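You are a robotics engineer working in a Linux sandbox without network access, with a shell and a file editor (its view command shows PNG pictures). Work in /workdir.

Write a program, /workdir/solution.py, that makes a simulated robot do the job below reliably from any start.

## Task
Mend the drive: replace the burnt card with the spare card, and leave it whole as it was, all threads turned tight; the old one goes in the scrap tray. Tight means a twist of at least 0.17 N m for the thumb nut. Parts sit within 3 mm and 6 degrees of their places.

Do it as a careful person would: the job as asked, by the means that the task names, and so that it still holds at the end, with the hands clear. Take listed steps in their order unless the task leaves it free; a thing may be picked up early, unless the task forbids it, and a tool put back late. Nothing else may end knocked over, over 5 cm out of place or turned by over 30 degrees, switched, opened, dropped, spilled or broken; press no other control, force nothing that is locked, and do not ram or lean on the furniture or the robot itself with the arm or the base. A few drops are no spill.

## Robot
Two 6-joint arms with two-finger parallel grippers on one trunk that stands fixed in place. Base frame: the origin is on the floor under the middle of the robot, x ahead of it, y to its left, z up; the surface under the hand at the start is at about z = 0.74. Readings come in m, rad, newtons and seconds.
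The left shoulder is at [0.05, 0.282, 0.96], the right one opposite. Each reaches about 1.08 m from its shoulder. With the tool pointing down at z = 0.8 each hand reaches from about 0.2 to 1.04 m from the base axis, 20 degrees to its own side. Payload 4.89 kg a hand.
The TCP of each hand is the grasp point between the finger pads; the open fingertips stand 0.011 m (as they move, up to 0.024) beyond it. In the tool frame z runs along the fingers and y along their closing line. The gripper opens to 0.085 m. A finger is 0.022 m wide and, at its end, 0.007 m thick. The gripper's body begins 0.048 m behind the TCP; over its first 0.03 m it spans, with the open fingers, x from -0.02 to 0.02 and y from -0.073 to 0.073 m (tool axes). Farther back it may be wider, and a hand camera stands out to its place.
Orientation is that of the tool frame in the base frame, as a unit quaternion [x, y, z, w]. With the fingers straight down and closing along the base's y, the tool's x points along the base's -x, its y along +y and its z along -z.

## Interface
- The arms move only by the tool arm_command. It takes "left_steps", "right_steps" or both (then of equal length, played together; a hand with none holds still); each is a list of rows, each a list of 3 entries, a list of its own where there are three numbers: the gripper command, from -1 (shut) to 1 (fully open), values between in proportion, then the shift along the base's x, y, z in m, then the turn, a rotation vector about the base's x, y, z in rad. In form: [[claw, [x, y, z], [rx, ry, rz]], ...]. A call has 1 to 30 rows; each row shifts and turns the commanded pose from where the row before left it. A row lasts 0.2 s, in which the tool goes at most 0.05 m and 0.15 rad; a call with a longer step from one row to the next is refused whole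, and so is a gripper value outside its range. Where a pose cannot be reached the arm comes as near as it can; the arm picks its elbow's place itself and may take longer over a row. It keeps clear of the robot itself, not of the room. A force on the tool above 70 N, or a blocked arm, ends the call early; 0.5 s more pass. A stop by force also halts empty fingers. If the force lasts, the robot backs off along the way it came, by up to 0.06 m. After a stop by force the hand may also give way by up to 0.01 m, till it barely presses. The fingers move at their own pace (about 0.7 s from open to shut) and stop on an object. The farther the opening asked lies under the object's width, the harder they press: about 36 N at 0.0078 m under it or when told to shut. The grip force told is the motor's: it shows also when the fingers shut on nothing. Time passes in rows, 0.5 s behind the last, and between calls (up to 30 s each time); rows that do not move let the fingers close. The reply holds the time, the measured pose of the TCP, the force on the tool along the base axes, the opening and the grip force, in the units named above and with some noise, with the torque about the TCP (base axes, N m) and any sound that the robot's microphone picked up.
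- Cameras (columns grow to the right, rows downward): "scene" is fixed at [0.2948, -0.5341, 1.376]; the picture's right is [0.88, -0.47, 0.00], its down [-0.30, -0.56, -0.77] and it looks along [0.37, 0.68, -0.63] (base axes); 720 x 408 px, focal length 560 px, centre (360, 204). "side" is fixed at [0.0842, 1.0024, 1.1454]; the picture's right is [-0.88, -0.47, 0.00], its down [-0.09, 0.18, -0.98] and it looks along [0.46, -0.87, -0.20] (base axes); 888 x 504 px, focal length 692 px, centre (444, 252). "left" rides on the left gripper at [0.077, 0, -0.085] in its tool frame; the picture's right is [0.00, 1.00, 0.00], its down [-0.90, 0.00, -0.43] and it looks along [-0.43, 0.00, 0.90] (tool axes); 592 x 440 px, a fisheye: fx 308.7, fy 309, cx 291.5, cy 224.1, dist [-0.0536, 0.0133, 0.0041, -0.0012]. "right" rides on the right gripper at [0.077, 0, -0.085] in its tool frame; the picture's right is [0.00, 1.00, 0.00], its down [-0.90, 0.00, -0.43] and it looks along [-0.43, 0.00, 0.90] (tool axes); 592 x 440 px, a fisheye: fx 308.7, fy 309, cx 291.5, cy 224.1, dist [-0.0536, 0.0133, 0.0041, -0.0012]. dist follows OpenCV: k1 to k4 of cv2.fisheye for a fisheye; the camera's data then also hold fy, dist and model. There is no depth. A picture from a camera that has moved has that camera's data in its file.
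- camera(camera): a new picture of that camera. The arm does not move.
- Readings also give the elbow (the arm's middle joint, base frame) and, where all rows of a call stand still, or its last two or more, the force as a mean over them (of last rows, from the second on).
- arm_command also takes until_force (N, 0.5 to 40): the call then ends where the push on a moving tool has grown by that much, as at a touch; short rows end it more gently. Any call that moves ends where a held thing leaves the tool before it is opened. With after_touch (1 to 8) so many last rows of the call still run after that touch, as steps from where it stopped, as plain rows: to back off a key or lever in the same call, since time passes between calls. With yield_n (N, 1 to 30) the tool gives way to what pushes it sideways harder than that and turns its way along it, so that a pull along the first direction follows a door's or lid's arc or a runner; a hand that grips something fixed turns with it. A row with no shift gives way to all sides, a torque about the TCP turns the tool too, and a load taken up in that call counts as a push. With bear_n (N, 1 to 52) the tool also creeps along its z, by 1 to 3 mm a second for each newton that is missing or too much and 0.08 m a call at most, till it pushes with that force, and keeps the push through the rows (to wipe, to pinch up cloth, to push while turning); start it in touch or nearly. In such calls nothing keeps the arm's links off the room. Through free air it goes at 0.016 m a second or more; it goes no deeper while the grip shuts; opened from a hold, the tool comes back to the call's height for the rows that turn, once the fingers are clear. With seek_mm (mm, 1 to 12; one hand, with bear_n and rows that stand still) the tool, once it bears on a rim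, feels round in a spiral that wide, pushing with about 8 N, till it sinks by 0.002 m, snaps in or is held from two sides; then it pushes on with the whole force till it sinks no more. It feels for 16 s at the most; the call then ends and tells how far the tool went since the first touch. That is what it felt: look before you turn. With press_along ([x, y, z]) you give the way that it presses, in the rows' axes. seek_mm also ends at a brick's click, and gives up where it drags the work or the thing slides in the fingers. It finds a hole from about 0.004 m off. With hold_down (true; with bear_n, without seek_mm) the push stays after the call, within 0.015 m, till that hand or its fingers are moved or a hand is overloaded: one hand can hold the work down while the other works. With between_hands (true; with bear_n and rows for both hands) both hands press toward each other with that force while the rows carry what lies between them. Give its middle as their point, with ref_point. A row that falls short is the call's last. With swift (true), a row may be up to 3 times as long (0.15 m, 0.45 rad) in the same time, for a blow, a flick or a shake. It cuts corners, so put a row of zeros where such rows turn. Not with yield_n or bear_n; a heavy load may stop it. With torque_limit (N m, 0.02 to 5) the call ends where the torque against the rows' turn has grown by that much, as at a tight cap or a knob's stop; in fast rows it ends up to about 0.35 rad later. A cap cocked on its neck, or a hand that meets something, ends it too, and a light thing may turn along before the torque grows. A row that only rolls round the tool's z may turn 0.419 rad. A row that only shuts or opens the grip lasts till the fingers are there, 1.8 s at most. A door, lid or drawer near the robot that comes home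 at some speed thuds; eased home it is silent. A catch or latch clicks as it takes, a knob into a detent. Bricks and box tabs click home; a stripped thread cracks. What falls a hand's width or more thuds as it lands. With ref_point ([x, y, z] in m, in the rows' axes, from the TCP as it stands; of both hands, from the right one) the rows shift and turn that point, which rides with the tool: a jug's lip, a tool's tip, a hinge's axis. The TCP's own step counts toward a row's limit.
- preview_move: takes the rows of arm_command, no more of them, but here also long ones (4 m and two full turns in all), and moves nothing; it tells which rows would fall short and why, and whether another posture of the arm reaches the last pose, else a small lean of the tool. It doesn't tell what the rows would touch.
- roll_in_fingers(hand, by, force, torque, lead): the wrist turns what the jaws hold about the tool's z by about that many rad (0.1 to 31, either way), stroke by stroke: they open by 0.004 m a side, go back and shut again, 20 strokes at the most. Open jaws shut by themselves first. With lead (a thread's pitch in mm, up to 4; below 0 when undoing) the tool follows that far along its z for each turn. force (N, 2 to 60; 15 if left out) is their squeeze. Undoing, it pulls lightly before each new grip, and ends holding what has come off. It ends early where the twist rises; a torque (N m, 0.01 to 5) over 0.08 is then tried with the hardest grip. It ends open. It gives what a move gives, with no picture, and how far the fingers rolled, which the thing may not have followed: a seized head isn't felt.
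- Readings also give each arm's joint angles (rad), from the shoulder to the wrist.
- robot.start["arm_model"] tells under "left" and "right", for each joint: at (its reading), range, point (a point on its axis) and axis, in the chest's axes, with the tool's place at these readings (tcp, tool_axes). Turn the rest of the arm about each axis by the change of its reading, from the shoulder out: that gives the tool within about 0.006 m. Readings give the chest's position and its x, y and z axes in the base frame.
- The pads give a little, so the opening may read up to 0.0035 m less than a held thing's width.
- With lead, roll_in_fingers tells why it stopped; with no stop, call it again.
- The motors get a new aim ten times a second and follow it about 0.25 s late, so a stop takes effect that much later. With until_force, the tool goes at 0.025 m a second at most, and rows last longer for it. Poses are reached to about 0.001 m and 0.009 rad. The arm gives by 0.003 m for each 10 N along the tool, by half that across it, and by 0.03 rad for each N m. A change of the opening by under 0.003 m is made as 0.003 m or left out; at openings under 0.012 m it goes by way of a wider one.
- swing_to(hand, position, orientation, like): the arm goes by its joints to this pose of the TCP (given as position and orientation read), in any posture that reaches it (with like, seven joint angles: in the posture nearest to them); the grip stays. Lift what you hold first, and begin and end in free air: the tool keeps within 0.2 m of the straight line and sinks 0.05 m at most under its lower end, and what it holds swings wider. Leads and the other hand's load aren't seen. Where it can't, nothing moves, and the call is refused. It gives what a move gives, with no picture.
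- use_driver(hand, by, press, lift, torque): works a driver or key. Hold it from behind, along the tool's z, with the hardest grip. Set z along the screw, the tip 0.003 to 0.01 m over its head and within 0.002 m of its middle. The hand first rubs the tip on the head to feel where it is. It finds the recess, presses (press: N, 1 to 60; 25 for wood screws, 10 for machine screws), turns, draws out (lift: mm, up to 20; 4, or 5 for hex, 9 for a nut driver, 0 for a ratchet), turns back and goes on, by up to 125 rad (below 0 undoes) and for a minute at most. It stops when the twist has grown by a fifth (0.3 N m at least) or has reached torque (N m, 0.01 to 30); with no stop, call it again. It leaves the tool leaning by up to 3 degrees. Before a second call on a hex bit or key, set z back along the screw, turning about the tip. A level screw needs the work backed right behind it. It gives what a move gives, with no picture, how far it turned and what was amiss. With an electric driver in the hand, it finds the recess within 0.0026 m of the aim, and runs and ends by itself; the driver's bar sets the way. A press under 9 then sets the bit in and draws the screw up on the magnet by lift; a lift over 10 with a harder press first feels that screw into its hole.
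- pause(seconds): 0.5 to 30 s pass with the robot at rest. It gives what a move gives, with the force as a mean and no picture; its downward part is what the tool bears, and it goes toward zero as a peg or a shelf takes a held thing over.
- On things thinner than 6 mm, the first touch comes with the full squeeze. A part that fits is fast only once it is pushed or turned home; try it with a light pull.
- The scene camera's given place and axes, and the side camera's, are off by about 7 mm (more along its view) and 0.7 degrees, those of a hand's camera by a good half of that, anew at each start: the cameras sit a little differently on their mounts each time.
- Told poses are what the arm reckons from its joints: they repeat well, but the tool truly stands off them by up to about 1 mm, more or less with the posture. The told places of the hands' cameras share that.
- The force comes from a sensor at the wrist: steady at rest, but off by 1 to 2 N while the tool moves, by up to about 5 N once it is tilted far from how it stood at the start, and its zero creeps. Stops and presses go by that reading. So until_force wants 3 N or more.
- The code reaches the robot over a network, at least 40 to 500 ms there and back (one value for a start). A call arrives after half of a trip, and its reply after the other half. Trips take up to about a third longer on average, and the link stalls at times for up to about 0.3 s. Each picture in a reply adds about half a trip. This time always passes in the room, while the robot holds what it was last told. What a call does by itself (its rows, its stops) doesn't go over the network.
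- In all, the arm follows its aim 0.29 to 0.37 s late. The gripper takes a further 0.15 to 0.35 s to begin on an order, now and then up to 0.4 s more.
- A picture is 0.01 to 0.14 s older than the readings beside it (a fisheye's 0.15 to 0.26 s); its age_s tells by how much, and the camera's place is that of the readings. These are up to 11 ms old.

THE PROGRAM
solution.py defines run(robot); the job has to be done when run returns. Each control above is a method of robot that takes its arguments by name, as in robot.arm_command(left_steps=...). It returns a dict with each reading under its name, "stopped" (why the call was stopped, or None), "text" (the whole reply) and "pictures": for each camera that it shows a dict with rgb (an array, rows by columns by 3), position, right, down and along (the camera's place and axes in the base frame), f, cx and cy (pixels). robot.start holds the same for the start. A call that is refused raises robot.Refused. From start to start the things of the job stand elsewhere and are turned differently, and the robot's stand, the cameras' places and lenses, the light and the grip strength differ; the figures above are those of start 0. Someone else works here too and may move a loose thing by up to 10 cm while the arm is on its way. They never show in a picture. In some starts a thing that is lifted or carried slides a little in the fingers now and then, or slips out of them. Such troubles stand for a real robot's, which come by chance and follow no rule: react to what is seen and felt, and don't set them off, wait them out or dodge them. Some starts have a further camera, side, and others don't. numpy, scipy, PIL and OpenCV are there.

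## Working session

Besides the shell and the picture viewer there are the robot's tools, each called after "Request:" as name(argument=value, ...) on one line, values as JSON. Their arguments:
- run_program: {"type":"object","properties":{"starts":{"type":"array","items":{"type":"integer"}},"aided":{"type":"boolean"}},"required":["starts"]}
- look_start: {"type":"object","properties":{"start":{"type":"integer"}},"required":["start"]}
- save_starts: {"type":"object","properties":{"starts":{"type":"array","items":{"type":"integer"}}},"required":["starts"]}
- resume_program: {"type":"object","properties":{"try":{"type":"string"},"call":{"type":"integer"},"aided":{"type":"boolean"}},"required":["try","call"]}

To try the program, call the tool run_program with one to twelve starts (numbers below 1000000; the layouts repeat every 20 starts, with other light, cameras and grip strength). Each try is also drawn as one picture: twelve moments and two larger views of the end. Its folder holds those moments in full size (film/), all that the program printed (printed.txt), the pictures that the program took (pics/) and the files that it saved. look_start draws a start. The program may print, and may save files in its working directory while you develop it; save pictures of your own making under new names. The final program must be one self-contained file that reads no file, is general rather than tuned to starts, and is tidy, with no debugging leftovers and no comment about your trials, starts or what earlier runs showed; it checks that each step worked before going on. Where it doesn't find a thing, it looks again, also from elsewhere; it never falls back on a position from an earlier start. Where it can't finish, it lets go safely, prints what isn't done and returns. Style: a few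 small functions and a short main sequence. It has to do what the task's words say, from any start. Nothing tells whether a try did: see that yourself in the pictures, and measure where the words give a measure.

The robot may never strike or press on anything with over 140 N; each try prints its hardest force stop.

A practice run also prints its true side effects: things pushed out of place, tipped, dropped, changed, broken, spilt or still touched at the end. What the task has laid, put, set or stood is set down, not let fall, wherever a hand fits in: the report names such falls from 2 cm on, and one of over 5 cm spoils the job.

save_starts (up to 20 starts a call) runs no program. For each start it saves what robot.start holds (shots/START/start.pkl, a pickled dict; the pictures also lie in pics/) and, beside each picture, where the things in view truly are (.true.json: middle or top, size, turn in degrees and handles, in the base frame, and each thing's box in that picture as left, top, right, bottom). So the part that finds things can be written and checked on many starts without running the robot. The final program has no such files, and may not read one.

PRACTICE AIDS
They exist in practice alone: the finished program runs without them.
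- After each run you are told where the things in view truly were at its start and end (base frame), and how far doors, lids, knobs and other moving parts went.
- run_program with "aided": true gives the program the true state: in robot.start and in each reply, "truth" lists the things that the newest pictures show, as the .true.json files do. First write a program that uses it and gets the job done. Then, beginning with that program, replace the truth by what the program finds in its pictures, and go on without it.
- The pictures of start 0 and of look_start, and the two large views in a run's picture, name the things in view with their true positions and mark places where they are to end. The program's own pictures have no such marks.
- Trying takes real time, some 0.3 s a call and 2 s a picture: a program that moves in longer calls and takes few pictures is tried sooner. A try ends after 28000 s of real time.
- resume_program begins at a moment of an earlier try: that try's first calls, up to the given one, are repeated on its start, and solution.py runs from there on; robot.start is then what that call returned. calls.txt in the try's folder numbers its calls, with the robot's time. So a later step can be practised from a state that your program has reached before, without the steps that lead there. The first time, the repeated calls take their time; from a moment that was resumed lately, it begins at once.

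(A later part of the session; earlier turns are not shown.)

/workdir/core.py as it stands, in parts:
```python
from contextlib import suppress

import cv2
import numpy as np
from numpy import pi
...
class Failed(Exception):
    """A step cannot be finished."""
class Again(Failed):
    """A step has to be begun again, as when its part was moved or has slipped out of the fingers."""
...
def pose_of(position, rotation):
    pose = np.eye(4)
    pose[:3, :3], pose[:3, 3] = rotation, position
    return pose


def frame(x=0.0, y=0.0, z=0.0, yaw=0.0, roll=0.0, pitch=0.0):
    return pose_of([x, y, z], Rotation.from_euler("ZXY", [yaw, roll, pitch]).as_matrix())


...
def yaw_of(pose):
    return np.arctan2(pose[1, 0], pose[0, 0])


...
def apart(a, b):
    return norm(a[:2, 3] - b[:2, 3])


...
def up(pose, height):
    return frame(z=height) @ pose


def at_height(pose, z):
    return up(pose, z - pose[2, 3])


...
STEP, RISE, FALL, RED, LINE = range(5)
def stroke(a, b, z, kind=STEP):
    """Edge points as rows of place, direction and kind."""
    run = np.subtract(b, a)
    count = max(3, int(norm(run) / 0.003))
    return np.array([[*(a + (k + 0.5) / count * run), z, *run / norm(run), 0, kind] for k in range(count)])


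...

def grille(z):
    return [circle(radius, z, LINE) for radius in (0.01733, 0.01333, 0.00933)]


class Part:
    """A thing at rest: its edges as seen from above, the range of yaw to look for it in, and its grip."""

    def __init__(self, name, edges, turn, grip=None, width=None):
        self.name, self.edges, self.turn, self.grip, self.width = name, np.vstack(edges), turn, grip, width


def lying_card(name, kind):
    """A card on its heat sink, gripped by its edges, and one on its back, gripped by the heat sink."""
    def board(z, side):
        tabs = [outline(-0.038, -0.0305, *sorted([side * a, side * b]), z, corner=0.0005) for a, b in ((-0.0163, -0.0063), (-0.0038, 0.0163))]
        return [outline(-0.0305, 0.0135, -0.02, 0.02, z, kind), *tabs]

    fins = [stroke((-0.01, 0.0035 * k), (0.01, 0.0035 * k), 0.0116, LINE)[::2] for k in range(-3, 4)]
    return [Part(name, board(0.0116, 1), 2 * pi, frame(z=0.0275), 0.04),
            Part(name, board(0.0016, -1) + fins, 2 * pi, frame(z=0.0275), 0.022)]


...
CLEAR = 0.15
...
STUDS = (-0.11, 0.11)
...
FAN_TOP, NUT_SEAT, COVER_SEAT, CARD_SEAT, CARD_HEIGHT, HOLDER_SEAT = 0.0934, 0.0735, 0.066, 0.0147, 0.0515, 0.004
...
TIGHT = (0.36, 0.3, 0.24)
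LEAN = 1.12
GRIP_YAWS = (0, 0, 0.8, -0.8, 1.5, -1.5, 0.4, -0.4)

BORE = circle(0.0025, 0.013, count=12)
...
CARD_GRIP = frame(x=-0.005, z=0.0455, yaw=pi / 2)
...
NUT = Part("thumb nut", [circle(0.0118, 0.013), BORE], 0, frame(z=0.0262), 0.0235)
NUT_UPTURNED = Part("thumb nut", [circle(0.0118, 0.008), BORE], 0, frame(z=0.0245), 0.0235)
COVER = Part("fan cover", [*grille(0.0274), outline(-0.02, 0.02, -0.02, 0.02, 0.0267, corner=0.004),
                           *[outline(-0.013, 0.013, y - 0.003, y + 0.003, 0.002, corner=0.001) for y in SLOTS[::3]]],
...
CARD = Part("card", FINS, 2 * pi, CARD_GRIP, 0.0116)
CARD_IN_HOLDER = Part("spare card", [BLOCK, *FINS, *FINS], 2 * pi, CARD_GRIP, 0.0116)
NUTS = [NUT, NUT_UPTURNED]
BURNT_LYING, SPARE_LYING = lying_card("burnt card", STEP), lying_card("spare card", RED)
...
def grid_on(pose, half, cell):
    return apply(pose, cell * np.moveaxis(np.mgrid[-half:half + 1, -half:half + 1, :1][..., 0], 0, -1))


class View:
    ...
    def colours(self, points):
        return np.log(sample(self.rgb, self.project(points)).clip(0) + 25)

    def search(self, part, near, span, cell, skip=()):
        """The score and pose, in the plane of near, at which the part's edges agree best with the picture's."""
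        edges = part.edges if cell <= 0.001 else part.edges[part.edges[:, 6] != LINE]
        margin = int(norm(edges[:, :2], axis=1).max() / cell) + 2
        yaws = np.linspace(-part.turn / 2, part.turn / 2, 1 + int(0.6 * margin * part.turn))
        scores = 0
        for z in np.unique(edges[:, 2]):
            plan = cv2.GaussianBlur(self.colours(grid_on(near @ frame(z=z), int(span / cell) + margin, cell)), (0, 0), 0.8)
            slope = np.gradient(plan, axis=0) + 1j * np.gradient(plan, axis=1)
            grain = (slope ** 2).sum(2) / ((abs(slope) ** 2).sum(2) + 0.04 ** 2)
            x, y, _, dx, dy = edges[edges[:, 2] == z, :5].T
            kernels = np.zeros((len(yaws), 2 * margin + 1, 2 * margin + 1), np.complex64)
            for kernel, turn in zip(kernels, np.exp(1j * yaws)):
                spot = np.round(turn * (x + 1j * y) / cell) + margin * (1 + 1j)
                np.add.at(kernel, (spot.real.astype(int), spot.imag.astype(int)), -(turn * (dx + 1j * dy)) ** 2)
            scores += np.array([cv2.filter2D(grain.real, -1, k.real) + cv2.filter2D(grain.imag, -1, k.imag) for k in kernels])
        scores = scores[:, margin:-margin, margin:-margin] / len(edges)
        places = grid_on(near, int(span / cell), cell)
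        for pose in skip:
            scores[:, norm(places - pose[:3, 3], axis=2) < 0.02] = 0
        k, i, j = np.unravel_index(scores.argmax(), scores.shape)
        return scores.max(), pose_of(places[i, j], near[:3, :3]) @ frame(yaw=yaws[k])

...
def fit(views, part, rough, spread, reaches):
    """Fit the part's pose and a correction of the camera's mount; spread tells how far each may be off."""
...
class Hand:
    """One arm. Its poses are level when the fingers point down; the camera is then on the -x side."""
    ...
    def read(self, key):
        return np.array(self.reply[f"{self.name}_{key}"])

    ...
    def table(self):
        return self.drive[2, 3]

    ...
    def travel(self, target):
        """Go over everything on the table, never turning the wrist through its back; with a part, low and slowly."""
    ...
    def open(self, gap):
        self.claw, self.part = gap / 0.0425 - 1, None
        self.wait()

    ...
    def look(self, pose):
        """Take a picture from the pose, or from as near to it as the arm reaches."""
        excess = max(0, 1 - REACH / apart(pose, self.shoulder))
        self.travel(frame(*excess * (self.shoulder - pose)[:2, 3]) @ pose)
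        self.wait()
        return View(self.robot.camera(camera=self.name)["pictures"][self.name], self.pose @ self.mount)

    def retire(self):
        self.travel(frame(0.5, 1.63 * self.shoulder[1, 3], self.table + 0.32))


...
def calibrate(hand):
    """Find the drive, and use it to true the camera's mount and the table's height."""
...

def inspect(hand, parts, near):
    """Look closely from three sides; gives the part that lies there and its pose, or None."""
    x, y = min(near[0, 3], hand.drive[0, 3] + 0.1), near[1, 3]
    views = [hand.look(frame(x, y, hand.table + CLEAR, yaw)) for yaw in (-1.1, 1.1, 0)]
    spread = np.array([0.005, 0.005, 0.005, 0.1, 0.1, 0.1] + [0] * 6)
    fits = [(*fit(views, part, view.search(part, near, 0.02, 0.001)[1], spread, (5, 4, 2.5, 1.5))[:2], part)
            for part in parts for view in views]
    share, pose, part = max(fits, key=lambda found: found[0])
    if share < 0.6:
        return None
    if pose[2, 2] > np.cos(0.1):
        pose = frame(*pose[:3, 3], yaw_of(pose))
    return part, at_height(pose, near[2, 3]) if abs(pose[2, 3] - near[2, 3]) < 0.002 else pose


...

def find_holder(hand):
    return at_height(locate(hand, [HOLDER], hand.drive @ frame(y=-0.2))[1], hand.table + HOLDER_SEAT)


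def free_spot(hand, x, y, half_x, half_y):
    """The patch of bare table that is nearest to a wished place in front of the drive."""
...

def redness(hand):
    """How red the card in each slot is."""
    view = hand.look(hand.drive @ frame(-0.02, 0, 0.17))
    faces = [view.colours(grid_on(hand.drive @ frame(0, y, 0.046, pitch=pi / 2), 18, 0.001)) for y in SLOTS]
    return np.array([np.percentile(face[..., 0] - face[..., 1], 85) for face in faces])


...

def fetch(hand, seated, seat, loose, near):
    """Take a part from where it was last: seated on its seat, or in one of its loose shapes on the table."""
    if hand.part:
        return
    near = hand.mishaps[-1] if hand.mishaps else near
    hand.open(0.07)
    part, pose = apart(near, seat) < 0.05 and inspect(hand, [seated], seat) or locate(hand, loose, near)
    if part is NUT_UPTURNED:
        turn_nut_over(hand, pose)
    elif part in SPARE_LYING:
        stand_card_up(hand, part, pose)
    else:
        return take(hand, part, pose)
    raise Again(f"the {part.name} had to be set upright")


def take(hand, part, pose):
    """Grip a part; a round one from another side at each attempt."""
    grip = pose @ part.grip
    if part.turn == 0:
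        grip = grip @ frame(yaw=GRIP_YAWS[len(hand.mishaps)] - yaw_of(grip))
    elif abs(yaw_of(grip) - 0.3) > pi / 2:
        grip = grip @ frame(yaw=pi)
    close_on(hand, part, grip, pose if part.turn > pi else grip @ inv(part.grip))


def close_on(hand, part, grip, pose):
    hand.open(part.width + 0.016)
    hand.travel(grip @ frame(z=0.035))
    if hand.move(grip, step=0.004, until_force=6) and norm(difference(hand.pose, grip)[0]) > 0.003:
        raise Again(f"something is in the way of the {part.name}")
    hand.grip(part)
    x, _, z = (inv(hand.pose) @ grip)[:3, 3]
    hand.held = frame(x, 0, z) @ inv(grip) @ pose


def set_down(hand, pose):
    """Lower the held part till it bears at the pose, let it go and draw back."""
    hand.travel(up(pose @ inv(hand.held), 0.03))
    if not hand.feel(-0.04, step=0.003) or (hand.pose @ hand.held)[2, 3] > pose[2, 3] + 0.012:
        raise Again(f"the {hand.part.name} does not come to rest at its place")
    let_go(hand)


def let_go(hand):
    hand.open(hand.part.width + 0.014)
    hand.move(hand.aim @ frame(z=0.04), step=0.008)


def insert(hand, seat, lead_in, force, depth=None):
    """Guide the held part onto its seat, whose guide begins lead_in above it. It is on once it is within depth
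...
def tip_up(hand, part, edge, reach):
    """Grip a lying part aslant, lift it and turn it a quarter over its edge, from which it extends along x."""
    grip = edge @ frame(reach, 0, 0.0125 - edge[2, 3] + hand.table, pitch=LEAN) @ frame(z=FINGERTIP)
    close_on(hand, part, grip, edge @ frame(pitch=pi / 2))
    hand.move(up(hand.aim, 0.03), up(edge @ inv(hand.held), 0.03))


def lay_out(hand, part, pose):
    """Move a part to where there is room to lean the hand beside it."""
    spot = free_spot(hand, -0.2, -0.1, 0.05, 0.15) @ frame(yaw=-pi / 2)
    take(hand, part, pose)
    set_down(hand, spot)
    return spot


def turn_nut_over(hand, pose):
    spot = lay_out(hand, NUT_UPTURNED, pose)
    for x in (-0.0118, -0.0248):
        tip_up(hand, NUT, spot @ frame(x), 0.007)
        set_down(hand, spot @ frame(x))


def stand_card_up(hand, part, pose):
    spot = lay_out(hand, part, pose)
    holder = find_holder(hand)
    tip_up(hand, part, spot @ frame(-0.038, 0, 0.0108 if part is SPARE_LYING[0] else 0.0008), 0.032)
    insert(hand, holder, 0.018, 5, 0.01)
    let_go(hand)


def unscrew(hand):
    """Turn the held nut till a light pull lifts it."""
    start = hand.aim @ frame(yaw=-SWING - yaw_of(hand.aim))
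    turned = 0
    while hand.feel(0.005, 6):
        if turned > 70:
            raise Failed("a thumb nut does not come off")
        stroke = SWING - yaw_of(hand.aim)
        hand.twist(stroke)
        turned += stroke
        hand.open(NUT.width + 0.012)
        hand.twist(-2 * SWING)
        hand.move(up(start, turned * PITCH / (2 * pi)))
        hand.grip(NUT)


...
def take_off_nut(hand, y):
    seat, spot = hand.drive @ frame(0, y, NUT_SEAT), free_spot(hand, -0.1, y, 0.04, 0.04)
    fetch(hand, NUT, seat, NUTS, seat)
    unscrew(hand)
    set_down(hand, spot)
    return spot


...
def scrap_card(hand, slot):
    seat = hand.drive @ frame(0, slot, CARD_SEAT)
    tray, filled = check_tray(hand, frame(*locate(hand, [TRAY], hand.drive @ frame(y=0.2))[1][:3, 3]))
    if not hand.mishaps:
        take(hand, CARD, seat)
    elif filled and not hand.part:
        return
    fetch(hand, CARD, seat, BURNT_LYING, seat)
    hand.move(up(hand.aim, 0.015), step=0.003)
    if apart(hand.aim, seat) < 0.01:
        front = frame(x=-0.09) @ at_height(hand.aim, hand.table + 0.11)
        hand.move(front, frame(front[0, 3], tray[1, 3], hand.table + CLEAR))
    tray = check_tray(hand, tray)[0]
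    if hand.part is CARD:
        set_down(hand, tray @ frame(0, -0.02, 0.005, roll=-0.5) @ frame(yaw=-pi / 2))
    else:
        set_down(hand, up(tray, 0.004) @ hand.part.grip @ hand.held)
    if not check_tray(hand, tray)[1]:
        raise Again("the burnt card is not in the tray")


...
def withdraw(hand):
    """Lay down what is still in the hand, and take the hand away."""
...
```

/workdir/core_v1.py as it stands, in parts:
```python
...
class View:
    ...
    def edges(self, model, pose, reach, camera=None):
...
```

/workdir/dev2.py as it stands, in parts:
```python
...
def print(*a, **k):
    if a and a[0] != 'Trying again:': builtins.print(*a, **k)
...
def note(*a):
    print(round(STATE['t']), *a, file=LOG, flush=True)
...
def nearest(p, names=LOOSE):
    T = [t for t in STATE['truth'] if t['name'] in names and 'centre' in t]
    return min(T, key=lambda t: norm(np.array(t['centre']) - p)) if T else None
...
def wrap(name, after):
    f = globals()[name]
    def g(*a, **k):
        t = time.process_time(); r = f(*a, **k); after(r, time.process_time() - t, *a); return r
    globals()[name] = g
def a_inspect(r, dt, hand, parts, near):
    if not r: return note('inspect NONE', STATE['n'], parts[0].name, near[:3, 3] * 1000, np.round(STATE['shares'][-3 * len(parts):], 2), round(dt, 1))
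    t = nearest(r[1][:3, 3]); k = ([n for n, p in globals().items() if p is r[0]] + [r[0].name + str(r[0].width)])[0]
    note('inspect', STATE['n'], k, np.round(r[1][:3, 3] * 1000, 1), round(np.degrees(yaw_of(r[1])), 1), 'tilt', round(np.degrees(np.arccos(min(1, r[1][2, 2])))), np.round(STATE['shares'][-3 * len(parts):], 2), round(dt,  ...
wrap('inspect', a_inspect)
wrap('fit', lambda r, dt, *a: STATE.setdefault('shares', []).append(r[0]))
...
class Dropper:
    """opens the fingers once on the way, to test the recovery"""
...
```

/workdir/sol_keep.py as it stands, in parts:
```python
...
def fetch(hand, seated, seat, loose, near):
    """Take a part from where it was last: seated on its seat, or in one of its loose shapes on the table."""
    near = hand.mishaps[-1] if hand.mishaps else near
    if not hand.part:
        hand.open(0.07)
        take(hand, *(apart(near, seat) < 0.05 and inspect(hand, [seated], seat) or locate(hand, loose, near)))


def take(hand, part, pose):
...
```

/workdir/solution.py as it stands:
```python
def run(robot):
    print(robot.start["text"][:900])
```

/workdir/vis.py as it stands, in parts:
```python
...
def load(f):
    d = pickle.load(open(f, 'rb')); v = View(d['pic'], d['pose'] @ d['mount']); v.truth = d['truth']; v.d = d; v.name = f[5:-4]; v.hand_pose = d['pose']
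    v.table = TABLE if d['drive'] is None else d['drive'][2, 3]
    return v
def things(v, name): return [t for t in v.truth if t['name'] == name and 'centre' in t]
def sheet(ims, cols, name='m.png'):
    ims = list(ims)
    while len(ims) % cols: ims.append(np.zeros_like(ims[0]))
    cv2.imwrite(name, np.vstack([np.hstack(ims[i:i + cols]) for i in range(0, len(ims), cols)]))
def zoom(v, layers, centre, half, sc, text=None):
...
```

```bash
cd /workdir; python - <<'E'
import re
s=open('core.py').read()
def rep(a,b,n=1):
    global s
    assert s.count(a)==n,(s.count(a),a)
    s=s.replace(a,b)
rep("from contextlib import suppress\n","from contextlib import suppress\nfrom itertools import cycle, product\nfrom operator import itemgetter\n")
# --- inspect / locate
a=s.index("def inspect(hand"); b=s.index("def find_holder")
s=s[:a]+'''def identify(views, parts, near, planes):
    """The share of edges seen, the part and its pose that explain the views best, beginning in those planes."""
    fits = []
    for part in parts:
        guesses = [near] + [view.search(part, plane, 0.02, 0.001)[1] for view, plane in zip(cycle(views), planes)]
        for guess, yaw, lean in product(guesses, (0, pi) if part.turn > pi else (0,), (0, 0.1)):
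            spread = np.array([0.005, 0.005, 0.005, 0.1, lean, lean] + [0] * 6)
            share, pose, _ = fit(views, part, guess @ frame(yaw=yaw), spread, (5, 4, 2.5, 1.5))
            fits.append((share - lean / 2, part, pose))
    share, part, pose = max(fits, key=lambda found: found[0] - 20 * min(abs(found[2] - near)[2, 3], 0.005))
    return share, part, at_height(pose, near[2, 3]) if abs(pose - near)[2, 3] < 0.002 else pose


def inspect(hand, parts, near):
    """Look closely from three sides at what lies near a place, level or else aslant."""
    x, y = min(near[0, 3], hand.drive[0, 3] + 0.1), near[1, 3]
    views = [hand.look(frame(x, y, hand.table + CLEAR, yaw)) for yaw in (-1.1, 1.1, 0)]
    level = identify(views, parts, near, [near] * 3)
    if level[0] > SURE:
        return level
    slopes = [near @ frame(0, 0, 0.005, yaw, 0.4) @ frame(yaw=-yaw) for yaw in np.arange(6) * pi / 3]
    return max(level, identify(views, parts, near, slopes), key=itemgetter(0))


def locate(hand, parts, near):
    """Look for a part on the table, first round near and then from elsewhere; gives the part and its pose."""
    lookouts = [hand.drive @ frame(x, y, 0.24) for x in (0.08, -0.06, -0.18) for y in (0, -0.2, 0.2)]
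    tried, best = [], (LIKELY,)
    for lookout in sorted(lookouts, key=lambda pose: apart(pose, frame(x=0.04) @ near)):
        view, middle = hand.look(lookout), lookout @ frame(x=-0.05, z=-0.24)
        for _ in range(3):
            score, rough = max((view.search(part, middle, 0.2, 0.0015, tried) for part in parts), key=itemgetter(0))
            if score < 0.6:
                break
            tried.append(rough)
            best = max(best, inspect(hand, parts, rough), key=itemgetter(0))
            if best[0] > SURE:
                return best[1:]
    if best[0] == LIKELY:
        raise Failed(f"the {parts[0].name} is not found")
    return best[1:]


'''+s[b:]
rep("LEAN = 1.12\n","LEAN = 1.12\nSURE, LIKELY = 0.68, 0.55\n")
# --- fetch
a=s.index("def fetch(hand"); b=s.index("def close_on")
s=s[:a]+'''def fetch(hand, seated, seat, loose, near):
    """Take a part afresh from where it was last: seated on its seat, or in one of its loose shapes on the table."""
    near = hand.mishaps[-1] if hand.mishaps else near
    if hand.part:
        near = open_space(hand)
        lay_down(hand, near)
    hand.open(0.07)
    share, part, pose = inspect(hand, [seated], seat) if apart(near, seat) < 0.05 else (0, None, None)
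    if share < LIKELY:
        part, pose = locate(hand, loose, near)
    if part in NUTS[1:]:
        turn_nut_over(hand, part, pose)
    elif part in SPARE_LYING:
        stand_card_up(hand, part, pose)
    else:
        return take(hand, part, pose)
    raise Again(f"the {part.name} had to be set upright")


def take(hand, part, pose):
    """Grip a part; from another side at each attempt, where its shape allows that."""
    turn = GRIP_YAWS[len(hand.mishaps)]
    if part.crosswise and turn > 0:
        part = part.crosswise
    grip = pose @ part.grip
    if part.turn == 0:
        grip = grip @ frame(yaw=turn - yaw_of(grip))
    elif abs(yaw_of(grip) - 0.3) > pi / 2:
        grip = grip @ frame(yaw=pi)
    close_on(hand, part, grip, pose if part.turn > pi else grip @ inv(part.grip))


'''+s[b:]
rep('''    """A thing at rest: its edges as seen from above, the range of yaw to look for it in, and its grip."""

    def __init__(self, name, edges, turn, grip=None, width=None):
        self.name, self.edges, self.turn, self.grip, self.width = name, np.vstack(edges), turn, grip, width
''','''    """A thing at rest: its edges as seen from above, the range of yaw to look for it in, and how it is gripped."""

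    def __init__(self, name, edges, turn, grip=None, width=None, crosswise=None):
        self.name, self.edges, self.turn, self.grip, self.width = name, np.vstack(edges), turn, grip, width
        self.crosswise = crosswise and Part(name, edges, turn, *crosswise)
''')
rep('''    return [Part(name, board(0.0116, 1), 2 * pi, frame(z=0.0275), 0.04),
            Part(name, board(0.0016, -1) + fins, 2 * pi, frame(z=0.0275), 0.022)]
''','''    return [Part(name, board(0.0116, 1), 2 * pi, frame(z=0.0275), 0.04, (frame(-0.0122, 0, 0.0275, pi / 2), 0.0515)),
            Part(name, board(0.0016, -1) + fins, 2 * pi, frame(z=0.0275), 0.022, (frame(0, 0, 0.0275, pi / 2), 0.02))]
''')
rep('''def let_go(hand):''','''def lay_down(hand, spot):
    """Set the held part down with the hand square to the spot; an upright card is leant over, so that it comes to lie."""
    if hand.part.grip is CARD_GRIP:
        set_down(hand, spot @ frame(0, -0.02, 0.001, roll=-0.5) @ frame(yaw=-pi / 2))
    else:
        set_down(hand, spot @ frame(z=hand.part.grip[2, 3]) @ hand.held)


def let_go(hand):''')
rep('''    if hand.part is CARD:
        set_down(hand, tray @ frame(0, -0.02, 0.005, roll=-0.5) @ frame(yaw=-pi / 2))
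    else:
        set_down(hand, up(tray, 0.004) @ hand.part.grip @ hand.held)
''','''    lay_down(hand, up(tray, 0.004))
''')
rep('''    elif filled and not hand.part:
        return
    fetch(hand, CARD, seat, BURNT_LYING, seat)
''','''    if not hand.part:
        if filled:
            return
        fetch(hand, CARD, seat, BURNT_LYING, seat)
''')
rep('''def redness(hand):''','''def open_space(hand):
    """A place with room for the cover, or for leaning the hand beside a part."""
    return free_spot(hand, -0.2, -0.1, 0.05, 0.15)


def redness(hand):''')
rep('''    spot = free_spot(hand, -0.2, -0.1, 0.05, 0.15) @ frame(yaw=-pi / 2)
''','''    spot = open_space(hand) @ frame(yaw=-pi / 2)
''')
rep('''def turn_nut_over(hand, pose):
    spot = lay_out(hand, NUT_UPTURNED, pose)
    for x in (-0.0118, -0.0248):
''','''def turn_nut_over(hand, part, pose):
    spot = lay_out(hand, part, pose)
    for x in (-0.0118, -0.0248) if part is NUT_UPTURNED else (-0.009,):
''')
rep('''    unscrew(hand)
    insert(hand, seat, 0.0175, 6, 0.012)
''','''    if apart(hand.pose, seat) < 0.02:
        unscrew(hand)
        raise Again("a thumb nut has to be set on afresh")
    insert(hand, seat, 0.0175, 6, 0.012)
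''')
open('core.py','w').write(s)

d=open('dev2.py').read()
a=d.index("def a_inspect"); b=d.index("wrap('inspect'")
d=d[:a]+'''def a_inspect(r, dt, hand, parts, near):
    sh, part, P = r
    t = nearest(P[:3, 3]); k = ([n for n, p in globals().items() if p is part] + [part.name + str(part.width)])[0]
    note('inspect', STATE['n'], k, np.round(P[:3, 3] * 1000, 1), round(np.degrees(yaw_of(P)), 1), 'tilt', round(np.degrees(np.arccos(min(1, P[2, 2])))), round(float(sh), 2), round(dt, 1), t and (t['name'], t['centre'], t['yaw'], t['tilt']))
'''+d[b:]
open('dev2.py','w').write(d)
E
python - <<'E'
import json,glob,collections
c=collections.Counter()
for f in sorted(glob.glob('/workdir/shots/*/pics/*scene*.true.json')):
    t=json.load(open(f)); t=t if isinstance(t,list) else t.get('things',t)
    g=lambda n:[x for x in t if x['name']==n and 'centre' in x]
    try: c[(round(g('burnt card')[0]['centre'][1]-g('fan cover')[0]['centre'][1],3), g('fan cover')[0]['yaw'])]+=1
    except Exception as e: c['?']+=1
print(c)
E
grep -h "inspect" runs/024_start53/log.txt | tail -3 | cut -c1-250; ls runs/021_start47/*.pkl | wc -l
```

```text
Counter({(-0.069, -90.0): 20})
511 inspect 31 TRAY [703.3 -16.4 740.1] -3.0 tilt 0 [0.69 0.58 0.74] 3.2 ('scrap tray', [0.706, -0.016, 0.754], 177.0, 0)
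590 inspect 38 CARD_IN_HOLDER [ 580.5 -143.4  743.4] 18.0 tilt 0 [0.77 0.98 0.98 0.6  0.32 0.27 0.24 0.3  0.32] 10.1 ('card holder', [0.581, -0.144, 0.751], -72.0, 0)
649 inspect 43 CARD_IN_HOLDER [ 579.5 -144.4  743.9] 18.1 tilt 0 [0.57 0.62 0.57 0.59 0.35 0.44 0.23 0.23 0.24] 11.2 ('card holder', [0.58, -0.144, 0.751], -72.0, 0)
66
```

```bash
cd /workdir; python - <<'E'
s=open('core.py').read()
def rep(a,b,n=1):
    global s
    assert s.count(a)==n,(s.count(a),a)
    s=s.replace(a,b)
rep("fits.append((share - lean / 2, part, pose))","fits.append((share - 0.05 * (pose[2, 2] < 0.99999), part, pose))")
open('core.py','w').write(s)
E
cat > dev3.py <<'E'

# ---- stress harness: repeated drops
@persistent
def shuttle(hand, y, spot):
    seat = hand.drive @ frame(0, y, NUT_SEAT)
    fetch(hand, NUT, seat, NUTS, spot)
    unscrew(hand)
    hand.travel(up(seat @ inv(hand.held), 0.0265))
    spot = spot
    set_down(hand, spot)
def attempt(name, f, *a):
    n = len(STATE['events']); t = STATE['t']
    try:
        r = f(*a); ok = 'ok'
    except Failed as e:
        r = None; ok = 'FAILED ' + str(e); note(traceback.format_exc()[-600:]); withdraw(a[0])
    STATE['results'].append((name, ok, round(STATE['t'] - t), [e for e in STATE['events'][n:] if e.startswith('DROP')], len(STATE['events']) - n)); note('RESULT', *STATE['results'][-1])
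    return ok == 'ok', r
def run(robot):
    rng = random.Random(int(robot.start['right_position'][0] * 1e4) + SEED)
    robot = Dropper(robot, {}); plan = robot.plan; STATE['results'] = []
    left, right = Hand(robot, "left"), Hand(robot, "right"); STATE['hands'] = left, right
    try:
        experiment(left, right, plan, rng)
    except Exception as e:
        note(traceback.format_exc()); print('crash', repr(e)[:200])
    print(' '.join(r[0] + ':' + r[1] for r in STATE['results']))
E
cat > e_rim.py <<'E'
def experiment(left, right, plan, rng):
    left.retire(); calibrate(right); hand = right
    spot = take_off_nut(right, STUDS[0])
    part, pose = locate(hand, NUTS, spot)
    spot = lay_out(hand, NUT, pose)
    tip_up(hand, NUT, spot @ frame(-0.0118), 0.007); set_down(hand, spot @ frame(-0.0118))
    rim = spot @ frame(-0.0118 - 0.009, yaw=pi)
    for k in range(3):
        hand.open(0.07)
        for yaw in (-1.1, 1.1, 0): hand.look(frame(*rim[:2, 3], hand.table + CLEAR, yaw))
        for x, y in ((-0.06, 0), (-0.18, -0.2)): hand.look(hand.drive @ frame(x, y, 0.24))
        note('RIM', STATE['n'], rim[:3, 3].tolist(), yaw_of(rim))
        if k == 2: break
        grip = rim @ frame(-0.002, 0, 0.0275)
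        if abs(yaw_of(grip)) > pi / 2: grip = grip @ frame(yaw=pi)
        close_on(hand, NUT, grip, rim)
        rim = pose_of(rim[:3, 3] + [0.02, 0.02, 0], rim[:3, :3]) @ frame(yaw=rng.uniform(-1, 1) - yaw_of(grip) * 0.7)
        set_down(hand, rim)
E
cat > stress.sh <<'E'
#!/bin/bash
# stress.sh EXPERIMENT SEED
cd /workdir; (cat core.py; echo "SEED = ${2:-0}; PLAN = {}"; cat dev2.py dev3.py $1) > solution.py; python -c "import solution; print('built')"; rm -f log.txt
E
chmod +x stress.sh; ./stress.sh e_rim.py
```

```text
built
```

Request:
run_program(starts=[60,61,63,65], aided=true)

```text
start 60: the program ran to its end; ended at 257 s after 146 calls; force stops 0; side effects: none; picture: runs/027_start60/film.png
truly, at the start (base frame, m): fan cover middle [0.609, 0.0, 0.82], turned -90.0 degrees; red card middle [0.604, 0.069, 0.78], turned -90.0 degrees; red card middle [0.604, 0.023, 0.78], turned -90.0 degrees; red card middle [0.604, -0.023, 0.78], turned -90.0 degrees; spare card middle [0.689, -0.154, 0.77], turned -103.0 degrees; thumb nut middle [0.609, 0.11, 0.82], turned -90.0 degrees; thumb nut middle [0.609, -0.11, 0.82], turned -90.0 degrees; burnt card middle [0.604, -0.069, 0.78], turned -90.0 degrees; scrap tray top [0.695, 0.143, 0.744], turned 94.0 degrees; card holder middle [0.694, -0.155, 0.751], turned -103.0 degrees; scrap tray middle [0.695, 0.143, 0.754], turned 94.0 degrees
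truly, at the end (base frame, m): fan cover middle [0.609, 0.0, 0.82], turned -90.0 degrees; red card middle [0.604, 0.069, 0.78], turned -90.0 degrees; red card middle [0.604, 0.023, 0.78], turned -90.0 degrees; red card middle [0.604, -0.023, 0.78], turned -90.0 degrees; spare card middle [0.689, -0.154, 0.77], turned -103.0 degrees; thumb nut middle [0.609, 0.11, 0.82], turned -90.0 degrees; thumb nut middle [0.488, -0.055, 0.746], turned -148.0 degrees; burnt card middle [0.604, -0.069, 0.78], turned -90.0 degrees; scrap tray top [0.695, 0.143, 0.744], turned 94.0 degrees; card holder middle [0.694, -0.155, 0.751], turned -103.0 degrees; scrap tray middle [0.695, 0.143, 0.754], turned 94.0 degrees
crash Again('the fingers did not close on the thumb nut')

start 61: the program ran to its end; ended at 378 s after 200 calls; force stops 0; side effects: none; picture: runs/027_start61/film.png
truly, at the start (base frame, m): fan cover middle [0.609, 0.1, 0.82], turned -90.0 degrees; red card middle [0.604, 0.169, 0.78], turned -90.0 degrees; red card middle [0.604, 0.123, 0.78], turned -90.0 degrees; red card middle [0.604, 0.077, 0.78], turned -90.0 degrees; spare card middle [0.492, -0.074, 0.77], turned -115.0 degrees; thumb nut middle [0.609, 0.21, 0.82], turned -90.0 degrees; thumb nut middle [0.609, -0.01, 0.82], turned -90.0 degrees; burnt card middle [0.604, 0.031, 0.78], turned -90.0 degrees; scrap tray top [0.651, 0.291, 0.744], turned -38.0 degrees; card holder middle [0.497, -0.076, 0.751], turned -115.0 degrees; scrap tray middle [0.651, 0.291, 0.754], turned -38.0 degrees
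truly, at the end (base frame, m): fan cover middle [0.609, 0.1, 0.82], turned -90.0 degrees; red card middle [0.604, 0.169, 0.78], turned -90.0 degrees; red card middle [0.604, 0.123, 0.78], turned -90.0 degrees; red card middle [0.604, 0.077, 0.78], turned -90.0 degrees; spare card middle [0.492, -0.074, 0.77], turned -115.0 degrees; thumb nut middle [0.609, 0.21, 0.82], turned -90.0 degrees; thumb nut middle [0.447, 0.061, 0.752], turned 93.0 degrees; burnt card middle [0.604, 0.031, 0.78], turned -90.0 degrees; scrap tray top [0.651, 0.291, 0.744], turned -38.0 degrees; card holder middle [0.497, -0.076, 0.751], turned -115.0 degrees; scrap tray middle [0.651, 0.291, 0.754], turned -38.0 degrees

start 63: the program ran to its end; ended at 377 s after 200 calls; force stops 0; side effects: none; picture: runs/027_start63/film.png
truly, at the start (base frame, m): fan cover middle [0.659, 0.05, 0.82], turned -90.0 degrees; red card middle [0.654, 0.119, 0.78], turned -90.0 degrees; red card middle [0.654, 0.073, 0.78], turned -90.0 degrees; red card middle [0.654, 0.027, 0.78], turned -90.0 degrees; spare card middle [0.541, -0.106, 0.77], turned -59.0 degrees; thumb nut middle [0.659, 0.16, 0.82], turned -90.0 degrees; thumb nut middle [0.659, -0.06, 0.82], turned -90.0 degrees; burnt card middle [0.654, -0.019, 0.78], turned -90.0 degrees; scrap tray top [0.677, 0.248, 0.744], turned 88.0 degrees; scrap tray middle [0.677, 0.248, 0.754], turned 88.0 degrees; card holder middle [0.546, -0.103, 0.751], turned -59.0 degrees; leaflet middle [0.881, -0.026, 0.873], turned -89.0 degrees
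truly, at the end (base frame, m): fan cover middle [0.659, 0.05, 0.82], turned -90.0 degrees; red card middle [0.654, 0.119, 0.78], turned -90.0 degrees; red card middle [0.654, 0.073, 0.78], turned -90.0 degrees; red card middle [0.654, 0.027, 0.78], turned -90.0 degrees; spare card middle [0.541, -0.106, 0.77], turned -59.0 degrees; thumb nut middle [0.659, 0.16, 0.82], turned -90.0 degrees; thumb nut middle [0.497, 0.012, 0.752], turned 74.0 degrees; burnt card middle [0.654, -0.019, 0.78], turned -90.0 degrees; scrap tray top [0.677, 0.248, 0.744], turned 88.0 degrees; card holder middle [0.546, -0.103, 0.751], turned -59.0 degrees; scrap tray middle [0.677, 0.248, 0.754], turned 88.0 degrees; leaflet middle [0.881, -0.026, 0.873], turned -89.0 degrees

start 65: the program ran to its end; ended at 405 s after 200 calls; force stops 0; side effects: none; picture: runs/027_start65/film.png
truly, at the start (base frame, m): fan cover middle [0.609, -0.05, 0.82], turned -90.0 degrees; red card middle [0.604, 0.019, 0.78], turned -90.0 degrees; red card middle [0.604, -0.027, 0.78], turned -90.0 degrees; red card middle [0.604, -0.073, 0.78], turned -90.0 degrees; spare card middle [0.654, -0.268, 0.77], turned -94.0 degrees; thumb nut middle [0.609, 0.06, 0.82], turned -90.0 degrees; thumb nut middle [0.609, -0.16, 0.82], turned -90.0 degrees; burnt card middle [0.604, -0.119, 0.78], turned -90.0 degrees; scrap tray top [0.594, 0.18, 0.744], turned -90.0 degrees; scrap tray middle [0.594, 0.18, 0.754], turned -90.0 degrees; card holder middle [0.659, -0.268, 0.751], turned -94.0 degrees; leaflet middle [0.84, -0.111, 0.873], turned -83.0 degrees
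truly, at the end (base frame, m): fan cover middle [0.609, -0.05, 0.82], turned -90.0 degrees; red card middle [0.604, 0.019, 0.78], turned -90.0 degrees; red card middle [0.604, -0.027, 0.78], turned -90.0 degrees; red card middle [0.604, -0.073, 0.78], turned -90.0 degrees; spare card middle [0.654, -0.268, 0.77], turned -94.0 degrees; thumb nut middle [0.609, 0.06, 0.82], turned -90.0 degrees; thumb nut middle [0.447, -0.09, 0.752], turned 107.0 degrees; burnt card middle [0.604, -0.119, 0.78], turned -90.0 degrees; scrap tray top [0.594, 0.18, 0.744], turned -90.0 degrees; card holder middle [0.659, -0.268, 0.751], turned -94.0 degrees; scrap tray middle [0.594, 0.18, 0.754], turned -90.0 degrees
```

```bash
cd /workdir; grep -h RIM runs/027*/log.txt; cat > w1.py <<'E'
from vis import *
ims=[]
for d in sorted(glob.glob('runs/027_start6[135]/')):
    for f in sorted(glob.glob(d+'*experiment.pkl'))[:10]:
        v=load(f); T=[t for t in things(v,'thumb nut') if t['centre'][2]<0.78]
        if not T: ims.append(np.zeros((122,122,3),np.uint8)); continue
        ims.append(cv2.resize(zoom(v,[],T[0]['centre'],30,2,text=f"{T[0]['tilt']}"),(122,122)))
sheet(ims,10)
E
python w1.py
```

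```text
285 RIM 20 [0.40923084719855, 0.02088537348638169, 0.7403000000000001] 1.570025614918058
332 RIM 25 [0.42923084719855004, 0.04088537348638169, 0.7403000000000001] 1.229904580509558
377 RIM 30 [0.44923084719855005, 0.06088537348638169, 0.7403000000000001] 0.04304329954935235
286 RIM 20 [0.4588736215422121, -0.029023465329325385, 0.7398] 1.5685794331692828
332 RIM 25 [0.47887362154221214, -0.009023465329325384, 0.7398] 1.0725995497044478
376 RIM 30 [0.49887362154221215, 0.010976534670674616, 0.7398] -0.27592623230571633
308 RIM 20 [0.4085312837992932, -0.1292637584336646, 0.7394000000000001] 1.5697117245076626
357 RIM 25 [0.42853128379929323, -0.1092637584336646, 0.7394000000000001] -0.08109548080316581
404 RIM 30 [0.44853128379929325, -0.0892637584336646, 0.7394000000000001] 0.29810745399515426
```

View /workdir/m.png

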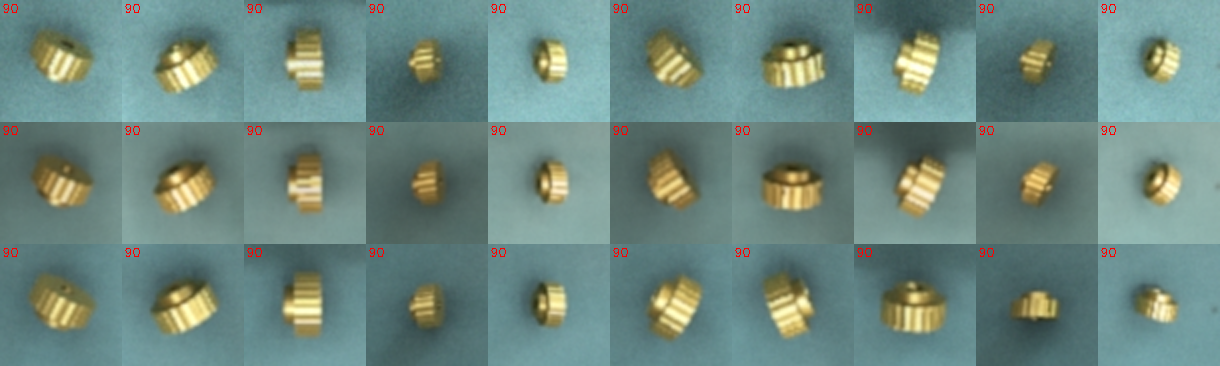

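```bash
cd /workdir; python - <<'E'
s=open('core.py').read()
def rep(a,b,n=1):
    global s
    assert s.count(a)==n,(s.count(a),a)
    s=s.replace(a,b)
rep('''        for z in np.unique(edges[:, 2]):
''','''        for z in np.unique(edges[:, 2].round(3)):
''')
rep("edges[edges[:, 2] == z, :5].T","edges[edges[:, 2].round(3) == z, :5].T")
open('core.py','w').write(s)
E
cat > w2.py <<'E'
from v3 import *
def arch(x, radius, count, span=1.1):
    return np.array([[x, radius * np.sin(a), 0.0118 + radius * np.cos(a), 0, np.cos(a), -np.sin(a), STEP] for a in np.linspace(-span, span, count)])
def model(w, hub, r, span=1.1):
    return Part('rim', [arch(w/2, 0.0118, 8, span), arch(-w/2, 0.0118, 8, span), arch(w/2-0.013, r, 5, span), *[stroke((-w/2+0.001, y), (w/2-0.001, y), 0.0118) for y in (-0.012, 0.012)] * 2,
      *[stroke((w/2-0.0125, y), (-w/2-0.001, y), 0.0118) for y in (-r, r)][:hub]], 2*pi, frame(-0.002, 0, 0.0275), 0.0235)
def job(a):
    fs, models = a
    views = [load(f) for f in fs[:3]]; t = [t for t in things(views[-1], 'thumb nut') if t['centre'][2] < 0.78][0]
    near = frame(*t['centre'][:2], views[0].table); out = []
    for m in models:
        s, _, p = identify(views, [m], near, [near] * 3)
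        out.append(f'{s:.2f}/{(np.degrees(yaw_of(p)) - t["yaw"] + 180) % 360 - 180:4.0f}/{(p[2,3]-near[2,3])*1000:.0f}')
    return fs[0][5:21], *out
if __name__ == '__main__':
    models = [NUT, NUT_UPTURNED] + [model(w, h, r) for w, h, r in ((0.008, 0, 0.0065), (0.009, 0, 0.0065), (0.010, 0, 0.0065), (0.008, 2, 0.006), (0.009, 2, 0.006), (0.009, 2, 0.005))]
    J = []
    for d in sorted(glob.glob('runs/027_start6[135]/')):
        fs = sorted(glob.glob(d + '*experiment.pkl'))
        J += [(fs[k:k + 5], models) for k in (0, 5, 10)]
    for r in Pool().map(job, J): print(*r)
E
nproc; time python w2.py
```

```text
2
027_start61/015_ 0.47/ 172/0 0.49/-180/2 0.65/ -89/0 0.78/ -90/0 0.66/  91/0 0.59/ -89/0 0.71/ -90/0 0.67/ -91/0
027_start61/020_ 0.44/-161/0 0.39/-160/0 0.60/ -92/0 0.79/ -91/0 0.70/ -94/0 0.56/ -92/0 0.66/ -90/0 0.59/ -92/0
027_start61/025_ 0.52/-104/-2 0.40/ -76/0 0.63/ -92/0 0.81/ -91/0 0.71/ -90/0 0.62/  93/0 0.74/ -91/0 0.76/  89/0
027_start63/015_ 0.40/ 178/0 0.45/ 179/0 0.62/ -89/0 0.80/ -90/0 0.71/ -92/0 0.56/ -90/0 0.70/ -90/0 0.74/ -90/0
027_start63/020_ 0.45/-153/0 0.36/-157/0 0.65/ -92/0 0.82/ -91/0 0.67/ -90/0 0.58/ -91/0 0.74/ -90/0 0.70/ -91/0
027_start63/025_ 0.40/ -79/2 0.40/ -68/0 0.62/ -92/0 0.81/ -90/0 0.72/ -90/0 0.54/ -91/0 0.74/ -90/0 0.74/  90/0
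027_start65/015_ 0.36/ 179/0 0.39/ 177/0 0.70/ -90/0 0.77/ -90/0 0.77/ -90/0 0.60/ -83/0 0.66/ -90/0 0.68/ -90/0
027_start65/020_ 0.48/ -88/0 0.36/ -94/0 0.64/ -89/0 0.80/ -90/0 0.73/ -89/0 0.56/ -89/0 0.74/ -90/0 0.74/  90/0
027_start65/025_ 0.40/-108/0 0.47/-107/-4 0.67/ -92/0 0.88/ -91/0 0.77/ -91/0 0.59/ -90/0 0.79/ -91/0 0.79/ -92/0
real	2m6.687s
user	3m53.943s
sys	0m0.255s
```

```bash
cd /workdir; python - <<'E'
s=open('core.py').read()
def rep(a,b,n=1):
    global s
    assert s.count(a)==n,(s.count(a),a)
    s=s.replace(a,b)
rep('''def grille(z):''','''def arch(x, radius, count):
    """The top of a circle round the axis of a nut that stands on its rim."""
    return np.array([[x, radius * np.sin(a), 0.0118 + radius * np.cos(a), 0, np.cos(a), -np.sin(a), STEP]
                     for a in np.linspace(-1.1, 1.1, count)])


def grille(z):''')
rep('''COVER = Part("fan''','''NUT_ON_RIM = Part("thumb nut", [arch(0.0045, 0.0118, 8), arch(-0.0045, 0.0118, 8), arch(-0.0085, 0.0065, 5),
                                *2 * [stroke((-0.0035, y), (0.0035, y), 0.0118) for y in (-0.012, 0.012)]],
                  2 * pi, frame(-0.002, 0, 0.0275), 0.0235)
COVER = Part("fan''')
rep("NUTS = [NUT, NUT_UPTURNED]","NUTS = [NUT, NUT_UPTURNED, NUT_ON_RIM]")
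rep("else (-0.009,):","else (-0.0085,):")
open('core.py','w').write(s)
E
cat > w3.py <<'E'
from v3 import *
def job(f):
    v = load(f); T = [t for t in things(v, 'thumb nut') if t['centre'][2] < 0.78]
    middle = frame(v.hand_pose[0, 3] - 0.05, v.hand_pose[1, 3], v.table); out = []
    for m in (NUT, NUT_ON_RIM):
        tried = []; t0 = time.time()
        for k in range(2):
            s, p = v.search(m, middle, 0.2, 0.0015, tried); tried.append(p)
            d = min([norm(p[:2, 3] - t['centre'][:2]) for t in T] + [1])
            out.append(f'{s:.2f}' + ('*' if d < 0.01 else ' '))
        out.append(f'({(time.time()-t0)/2:.1f}s)')
    return f[5:20], [t['tilt'] for t in T], *out
if __name__ == '__main__':
    J = []
    for d in sorted(glob.glob('runs/027_start6[135]/')):
        fs = sorted(glob.glob(d + '*experiment.pkl')); J += [fs[k] for k in (3, 4, 8, 9, 13, 14)][::2]; J += [fs[14]]
    J += sorted(glob.glob('runs/021_start4*/*r_locate.pkl'))[::5]
    for r in Pool().map(job, J): print(*r)
E
time python w3.py
```

```text
027_start61/018 [90] 0.46* 0.46  (0.0s) 0.55  0.55  (3.0s)
027_start61/023 [90] 0.50* 0.49  (0.0s) 0.54  0.53  (3.4s)
027_start61/028 [90] 0.56* 0.49  (0.0s) 0.55  0.55  (3.3s)
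027_start61/029 [90] 0.47  0.45  (0.0s) 0.57  0.52  (2.7s)
027_start63/018 [90] 0.58* 0.53  (0.0s) 0.55  0.55  (2.8s)
027_start63/023 [90] 0.56* 0.51  (0.0s) 0.54* 0.53  (2.8s)
027_start63/028 [90] 0.61* 0.55  (0.0s) 0.54  0.54  (3.2s)
027_start63/029 [90] 0.48  0.44  (0.0s) 0.64  0.50  (3.1s)
027_start65/018 [90] 0.59  0.57* (0.0s) 0.54  0.52  (2.6s)
027_start65/023 [90] 0.57  0.57* (0.0s) 0.52  0.51  (3.3s)
027_start65/028 [90] 0.57* 0.56  (0.0s) 0.54  0.52  (3.2s)
027_start65/029 [90] 0.52  0.49* (0.0s) 0.56  0.55  (3.2s)
021_start40/032 [0, 0] 0.57* 0.37  (0.0s) 0.61  0.54* (3.7s)
021_start41/036 [0, 0] 0.92* 0.40  (0.0s) 0.51  0.46* (2.9s)
021_start42/032 [0, 0] 0.68  0.60* (0.0s) 0.53* 0.52  (2.7s)
021_start43/032 [0, 0] 0.86* 0.58  (0.0s) 0.55  0.55  (3.2s)
021_start43/055 [0] 0.92* 0.58  (0.0s) 0.56  0.56  (3.3s)
021_start44/049 [0] 0.93* 0.52  (0.0s) 0.58  0.57  (3.1s)
021_start45/040 [0, 0] 0.93* 0.39  (0.0s) 0.49  0.49  (2.7s)
021_start46/044 [0] 0.95* 0.50  (0.0s) 0.59  0.59  (2.8s)
021_start47/048 [0, 180] 0.96* 0.94* (0.0s) 0.53  0.52  (2.9s)
021_start48/017 [0] 0.94* 0.39  (0.0s) 0.60  0.47  (3.5s)
021_start48/053 [0] 0.93* 0.50  (0.0s) 0.59  0.56  (3.1s)
021_start49/045 [0, 0] 0.93* 0.92* (0.0s) 0.57  0.52  (2.9s)
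real	1m18.737s
user	2m27.306s
sys	0m0.782s
```

```bash
cd /workdir; cat > w3.py <<'E'
from v3 import *
def job(f):
    v = load(f); T = [t for t in things(v, 'thumb nut')]
    middle = frame(v.hand_pose[0, 3] - 0.05, v.hand_pose[1, 3], v.table); out = []
    cell = 0.0015; places = grid_on(middle @ frame(z=0.012), int(0.2 / cell), cell)
    red, green, blue = np.moveaxis(v.colours(places), 2, 0)
    y = cv2.GaussianBlur(np.minimum(red, green + 0.15) - blue, (0, 0), 1)
    b = cv2.GaussianBlur(cv2.morphologyEx(y, cv2.MORPH_TOPHAT, np.ones((21, 21))), (0, 0), 3.5)
    for k in range(4):
        i, j = np.unravel_index(b.argmax(), b.shape); p = places[i, j]; s = b[i, j]
        b[norm(places - p, axis=2) < 0.02] = 0
        d = min([norm(p[:2] - t['centre'][:2]) for t in T if t['centre'][2] < 0.78] + [1])
        t = min([t for t in v.truth if 'centre' in t], key=lambda t: norm(p[:2] - t['centre'][:2]))
        out.append(f'{s:.2f}' + (f'*{d*1000:.0f}' if d < 0.012 else t['name'][:5]))
    return f[5:20], [t['tilt'] for t in T if t['centre'][2] < 0.78], *out
if __name__ == '__main__':
    J = []
    for d in sorted(glob.glob('runs/027_start6[135]/')):
        fs = sorted(glob.glob(d + '*experiment.pkl')); J += [fs[k] for k in (3, 4, 8, 9, 13, 14)][::2]; J += [fs[14]]
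    J += sorted(glob.glob('runs/021_start4*/*r_locate.pkl'))[::4]
    for r in Pool().map(job, J): print(*r)
E
time python w3.py
```

```text
027_start61/018 [90] 0.63*1 0.51scrap 0.39card  0.38scrap
027_start61/023 [90] 0.63*1 0.50scrap 0.44scrap 0.40card 
027_start61/028 [90] 0.58*0 0.48scrap 0.38card  0.38spare
027_start61/029 [90] 0.49*3 0.40card  0.36card  0.34spare
027_start63/018 [90] 0.62*1 0.46scrap 0.46scrap 0.39card 
027_start63/023 [90] 0.62*1 0.55scrap 0.53scrap 0.38card 
027_start63/028 [90] 0.52*0 0.46scrap 0.44scrap 0.39card 
027_start63/029 [90] 0.43*5 0.39card  0.35card  0.35spare
027_start65/018 [90] 0.77thumb 0.64*1 0.58thumb 0.52card 
027_start65/023 [90] 0.77thumb 0.63*0 0.57thumb 0.50scrap
027_start65/028 [90] 0.77thumb 0.61*0 0.56thumb 0.50card 
027_start65/029 [90] 0.67*2 0.20red c 0.20fan c 0.19burnt
021_start40/032 [0, 0] 0.38card  0.34card  0.33spare 0.33spare
021_start41/032 [0, 0] 0.45*3 0.39card  0.19red c 0.18card 
021_start41/048 [0] 0.96burnt 0.90burnt 0.89burnt 0.78burnt
021_start42/046 [0, 0] 0.42scrap 0.40scrap 0.27*1 0.26*0
021_start43/042 [0, 0] 0.47red c 0.40card  0.38red c 0.38card 
021_start43/055 [0] 0.78burnt 0.71thumb 0.69*1 0.56thumb
021_start44/045 [0, 0] 0.32*1 0.30spare 0.28spare 0.14red c
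021_start45/032 [0, 0] 0.38card  0.34card  0.34card  0.33leafl
021_start46/032 [0, 0] 0.39card  0.38card  0.38spare 0.36*9
021_start47/032 [0, 0] 0.43*3 0.41card  0.38card  0.35spare
021_start47/048 [0, 180] 0.61scrap 0.47*1 0.40card  0.37scrap
021_start47/062 [0] 0.50scrap 0.39scrap 0.39scrap 0.37card 
021_start48/045 [0, 0] 0.64scrap 0.55*2 0.51*1 0.23scrap
021_start49/036 [0, 0] 0.46red c 0.43red c 0.33red c 0.32card 
021_start49/049 [0] 0.91burnt 0.91burnt 0.76burnt 0.68burnt
real	0m1.390s
user	0m1.728s
sys	0m0.244s
```

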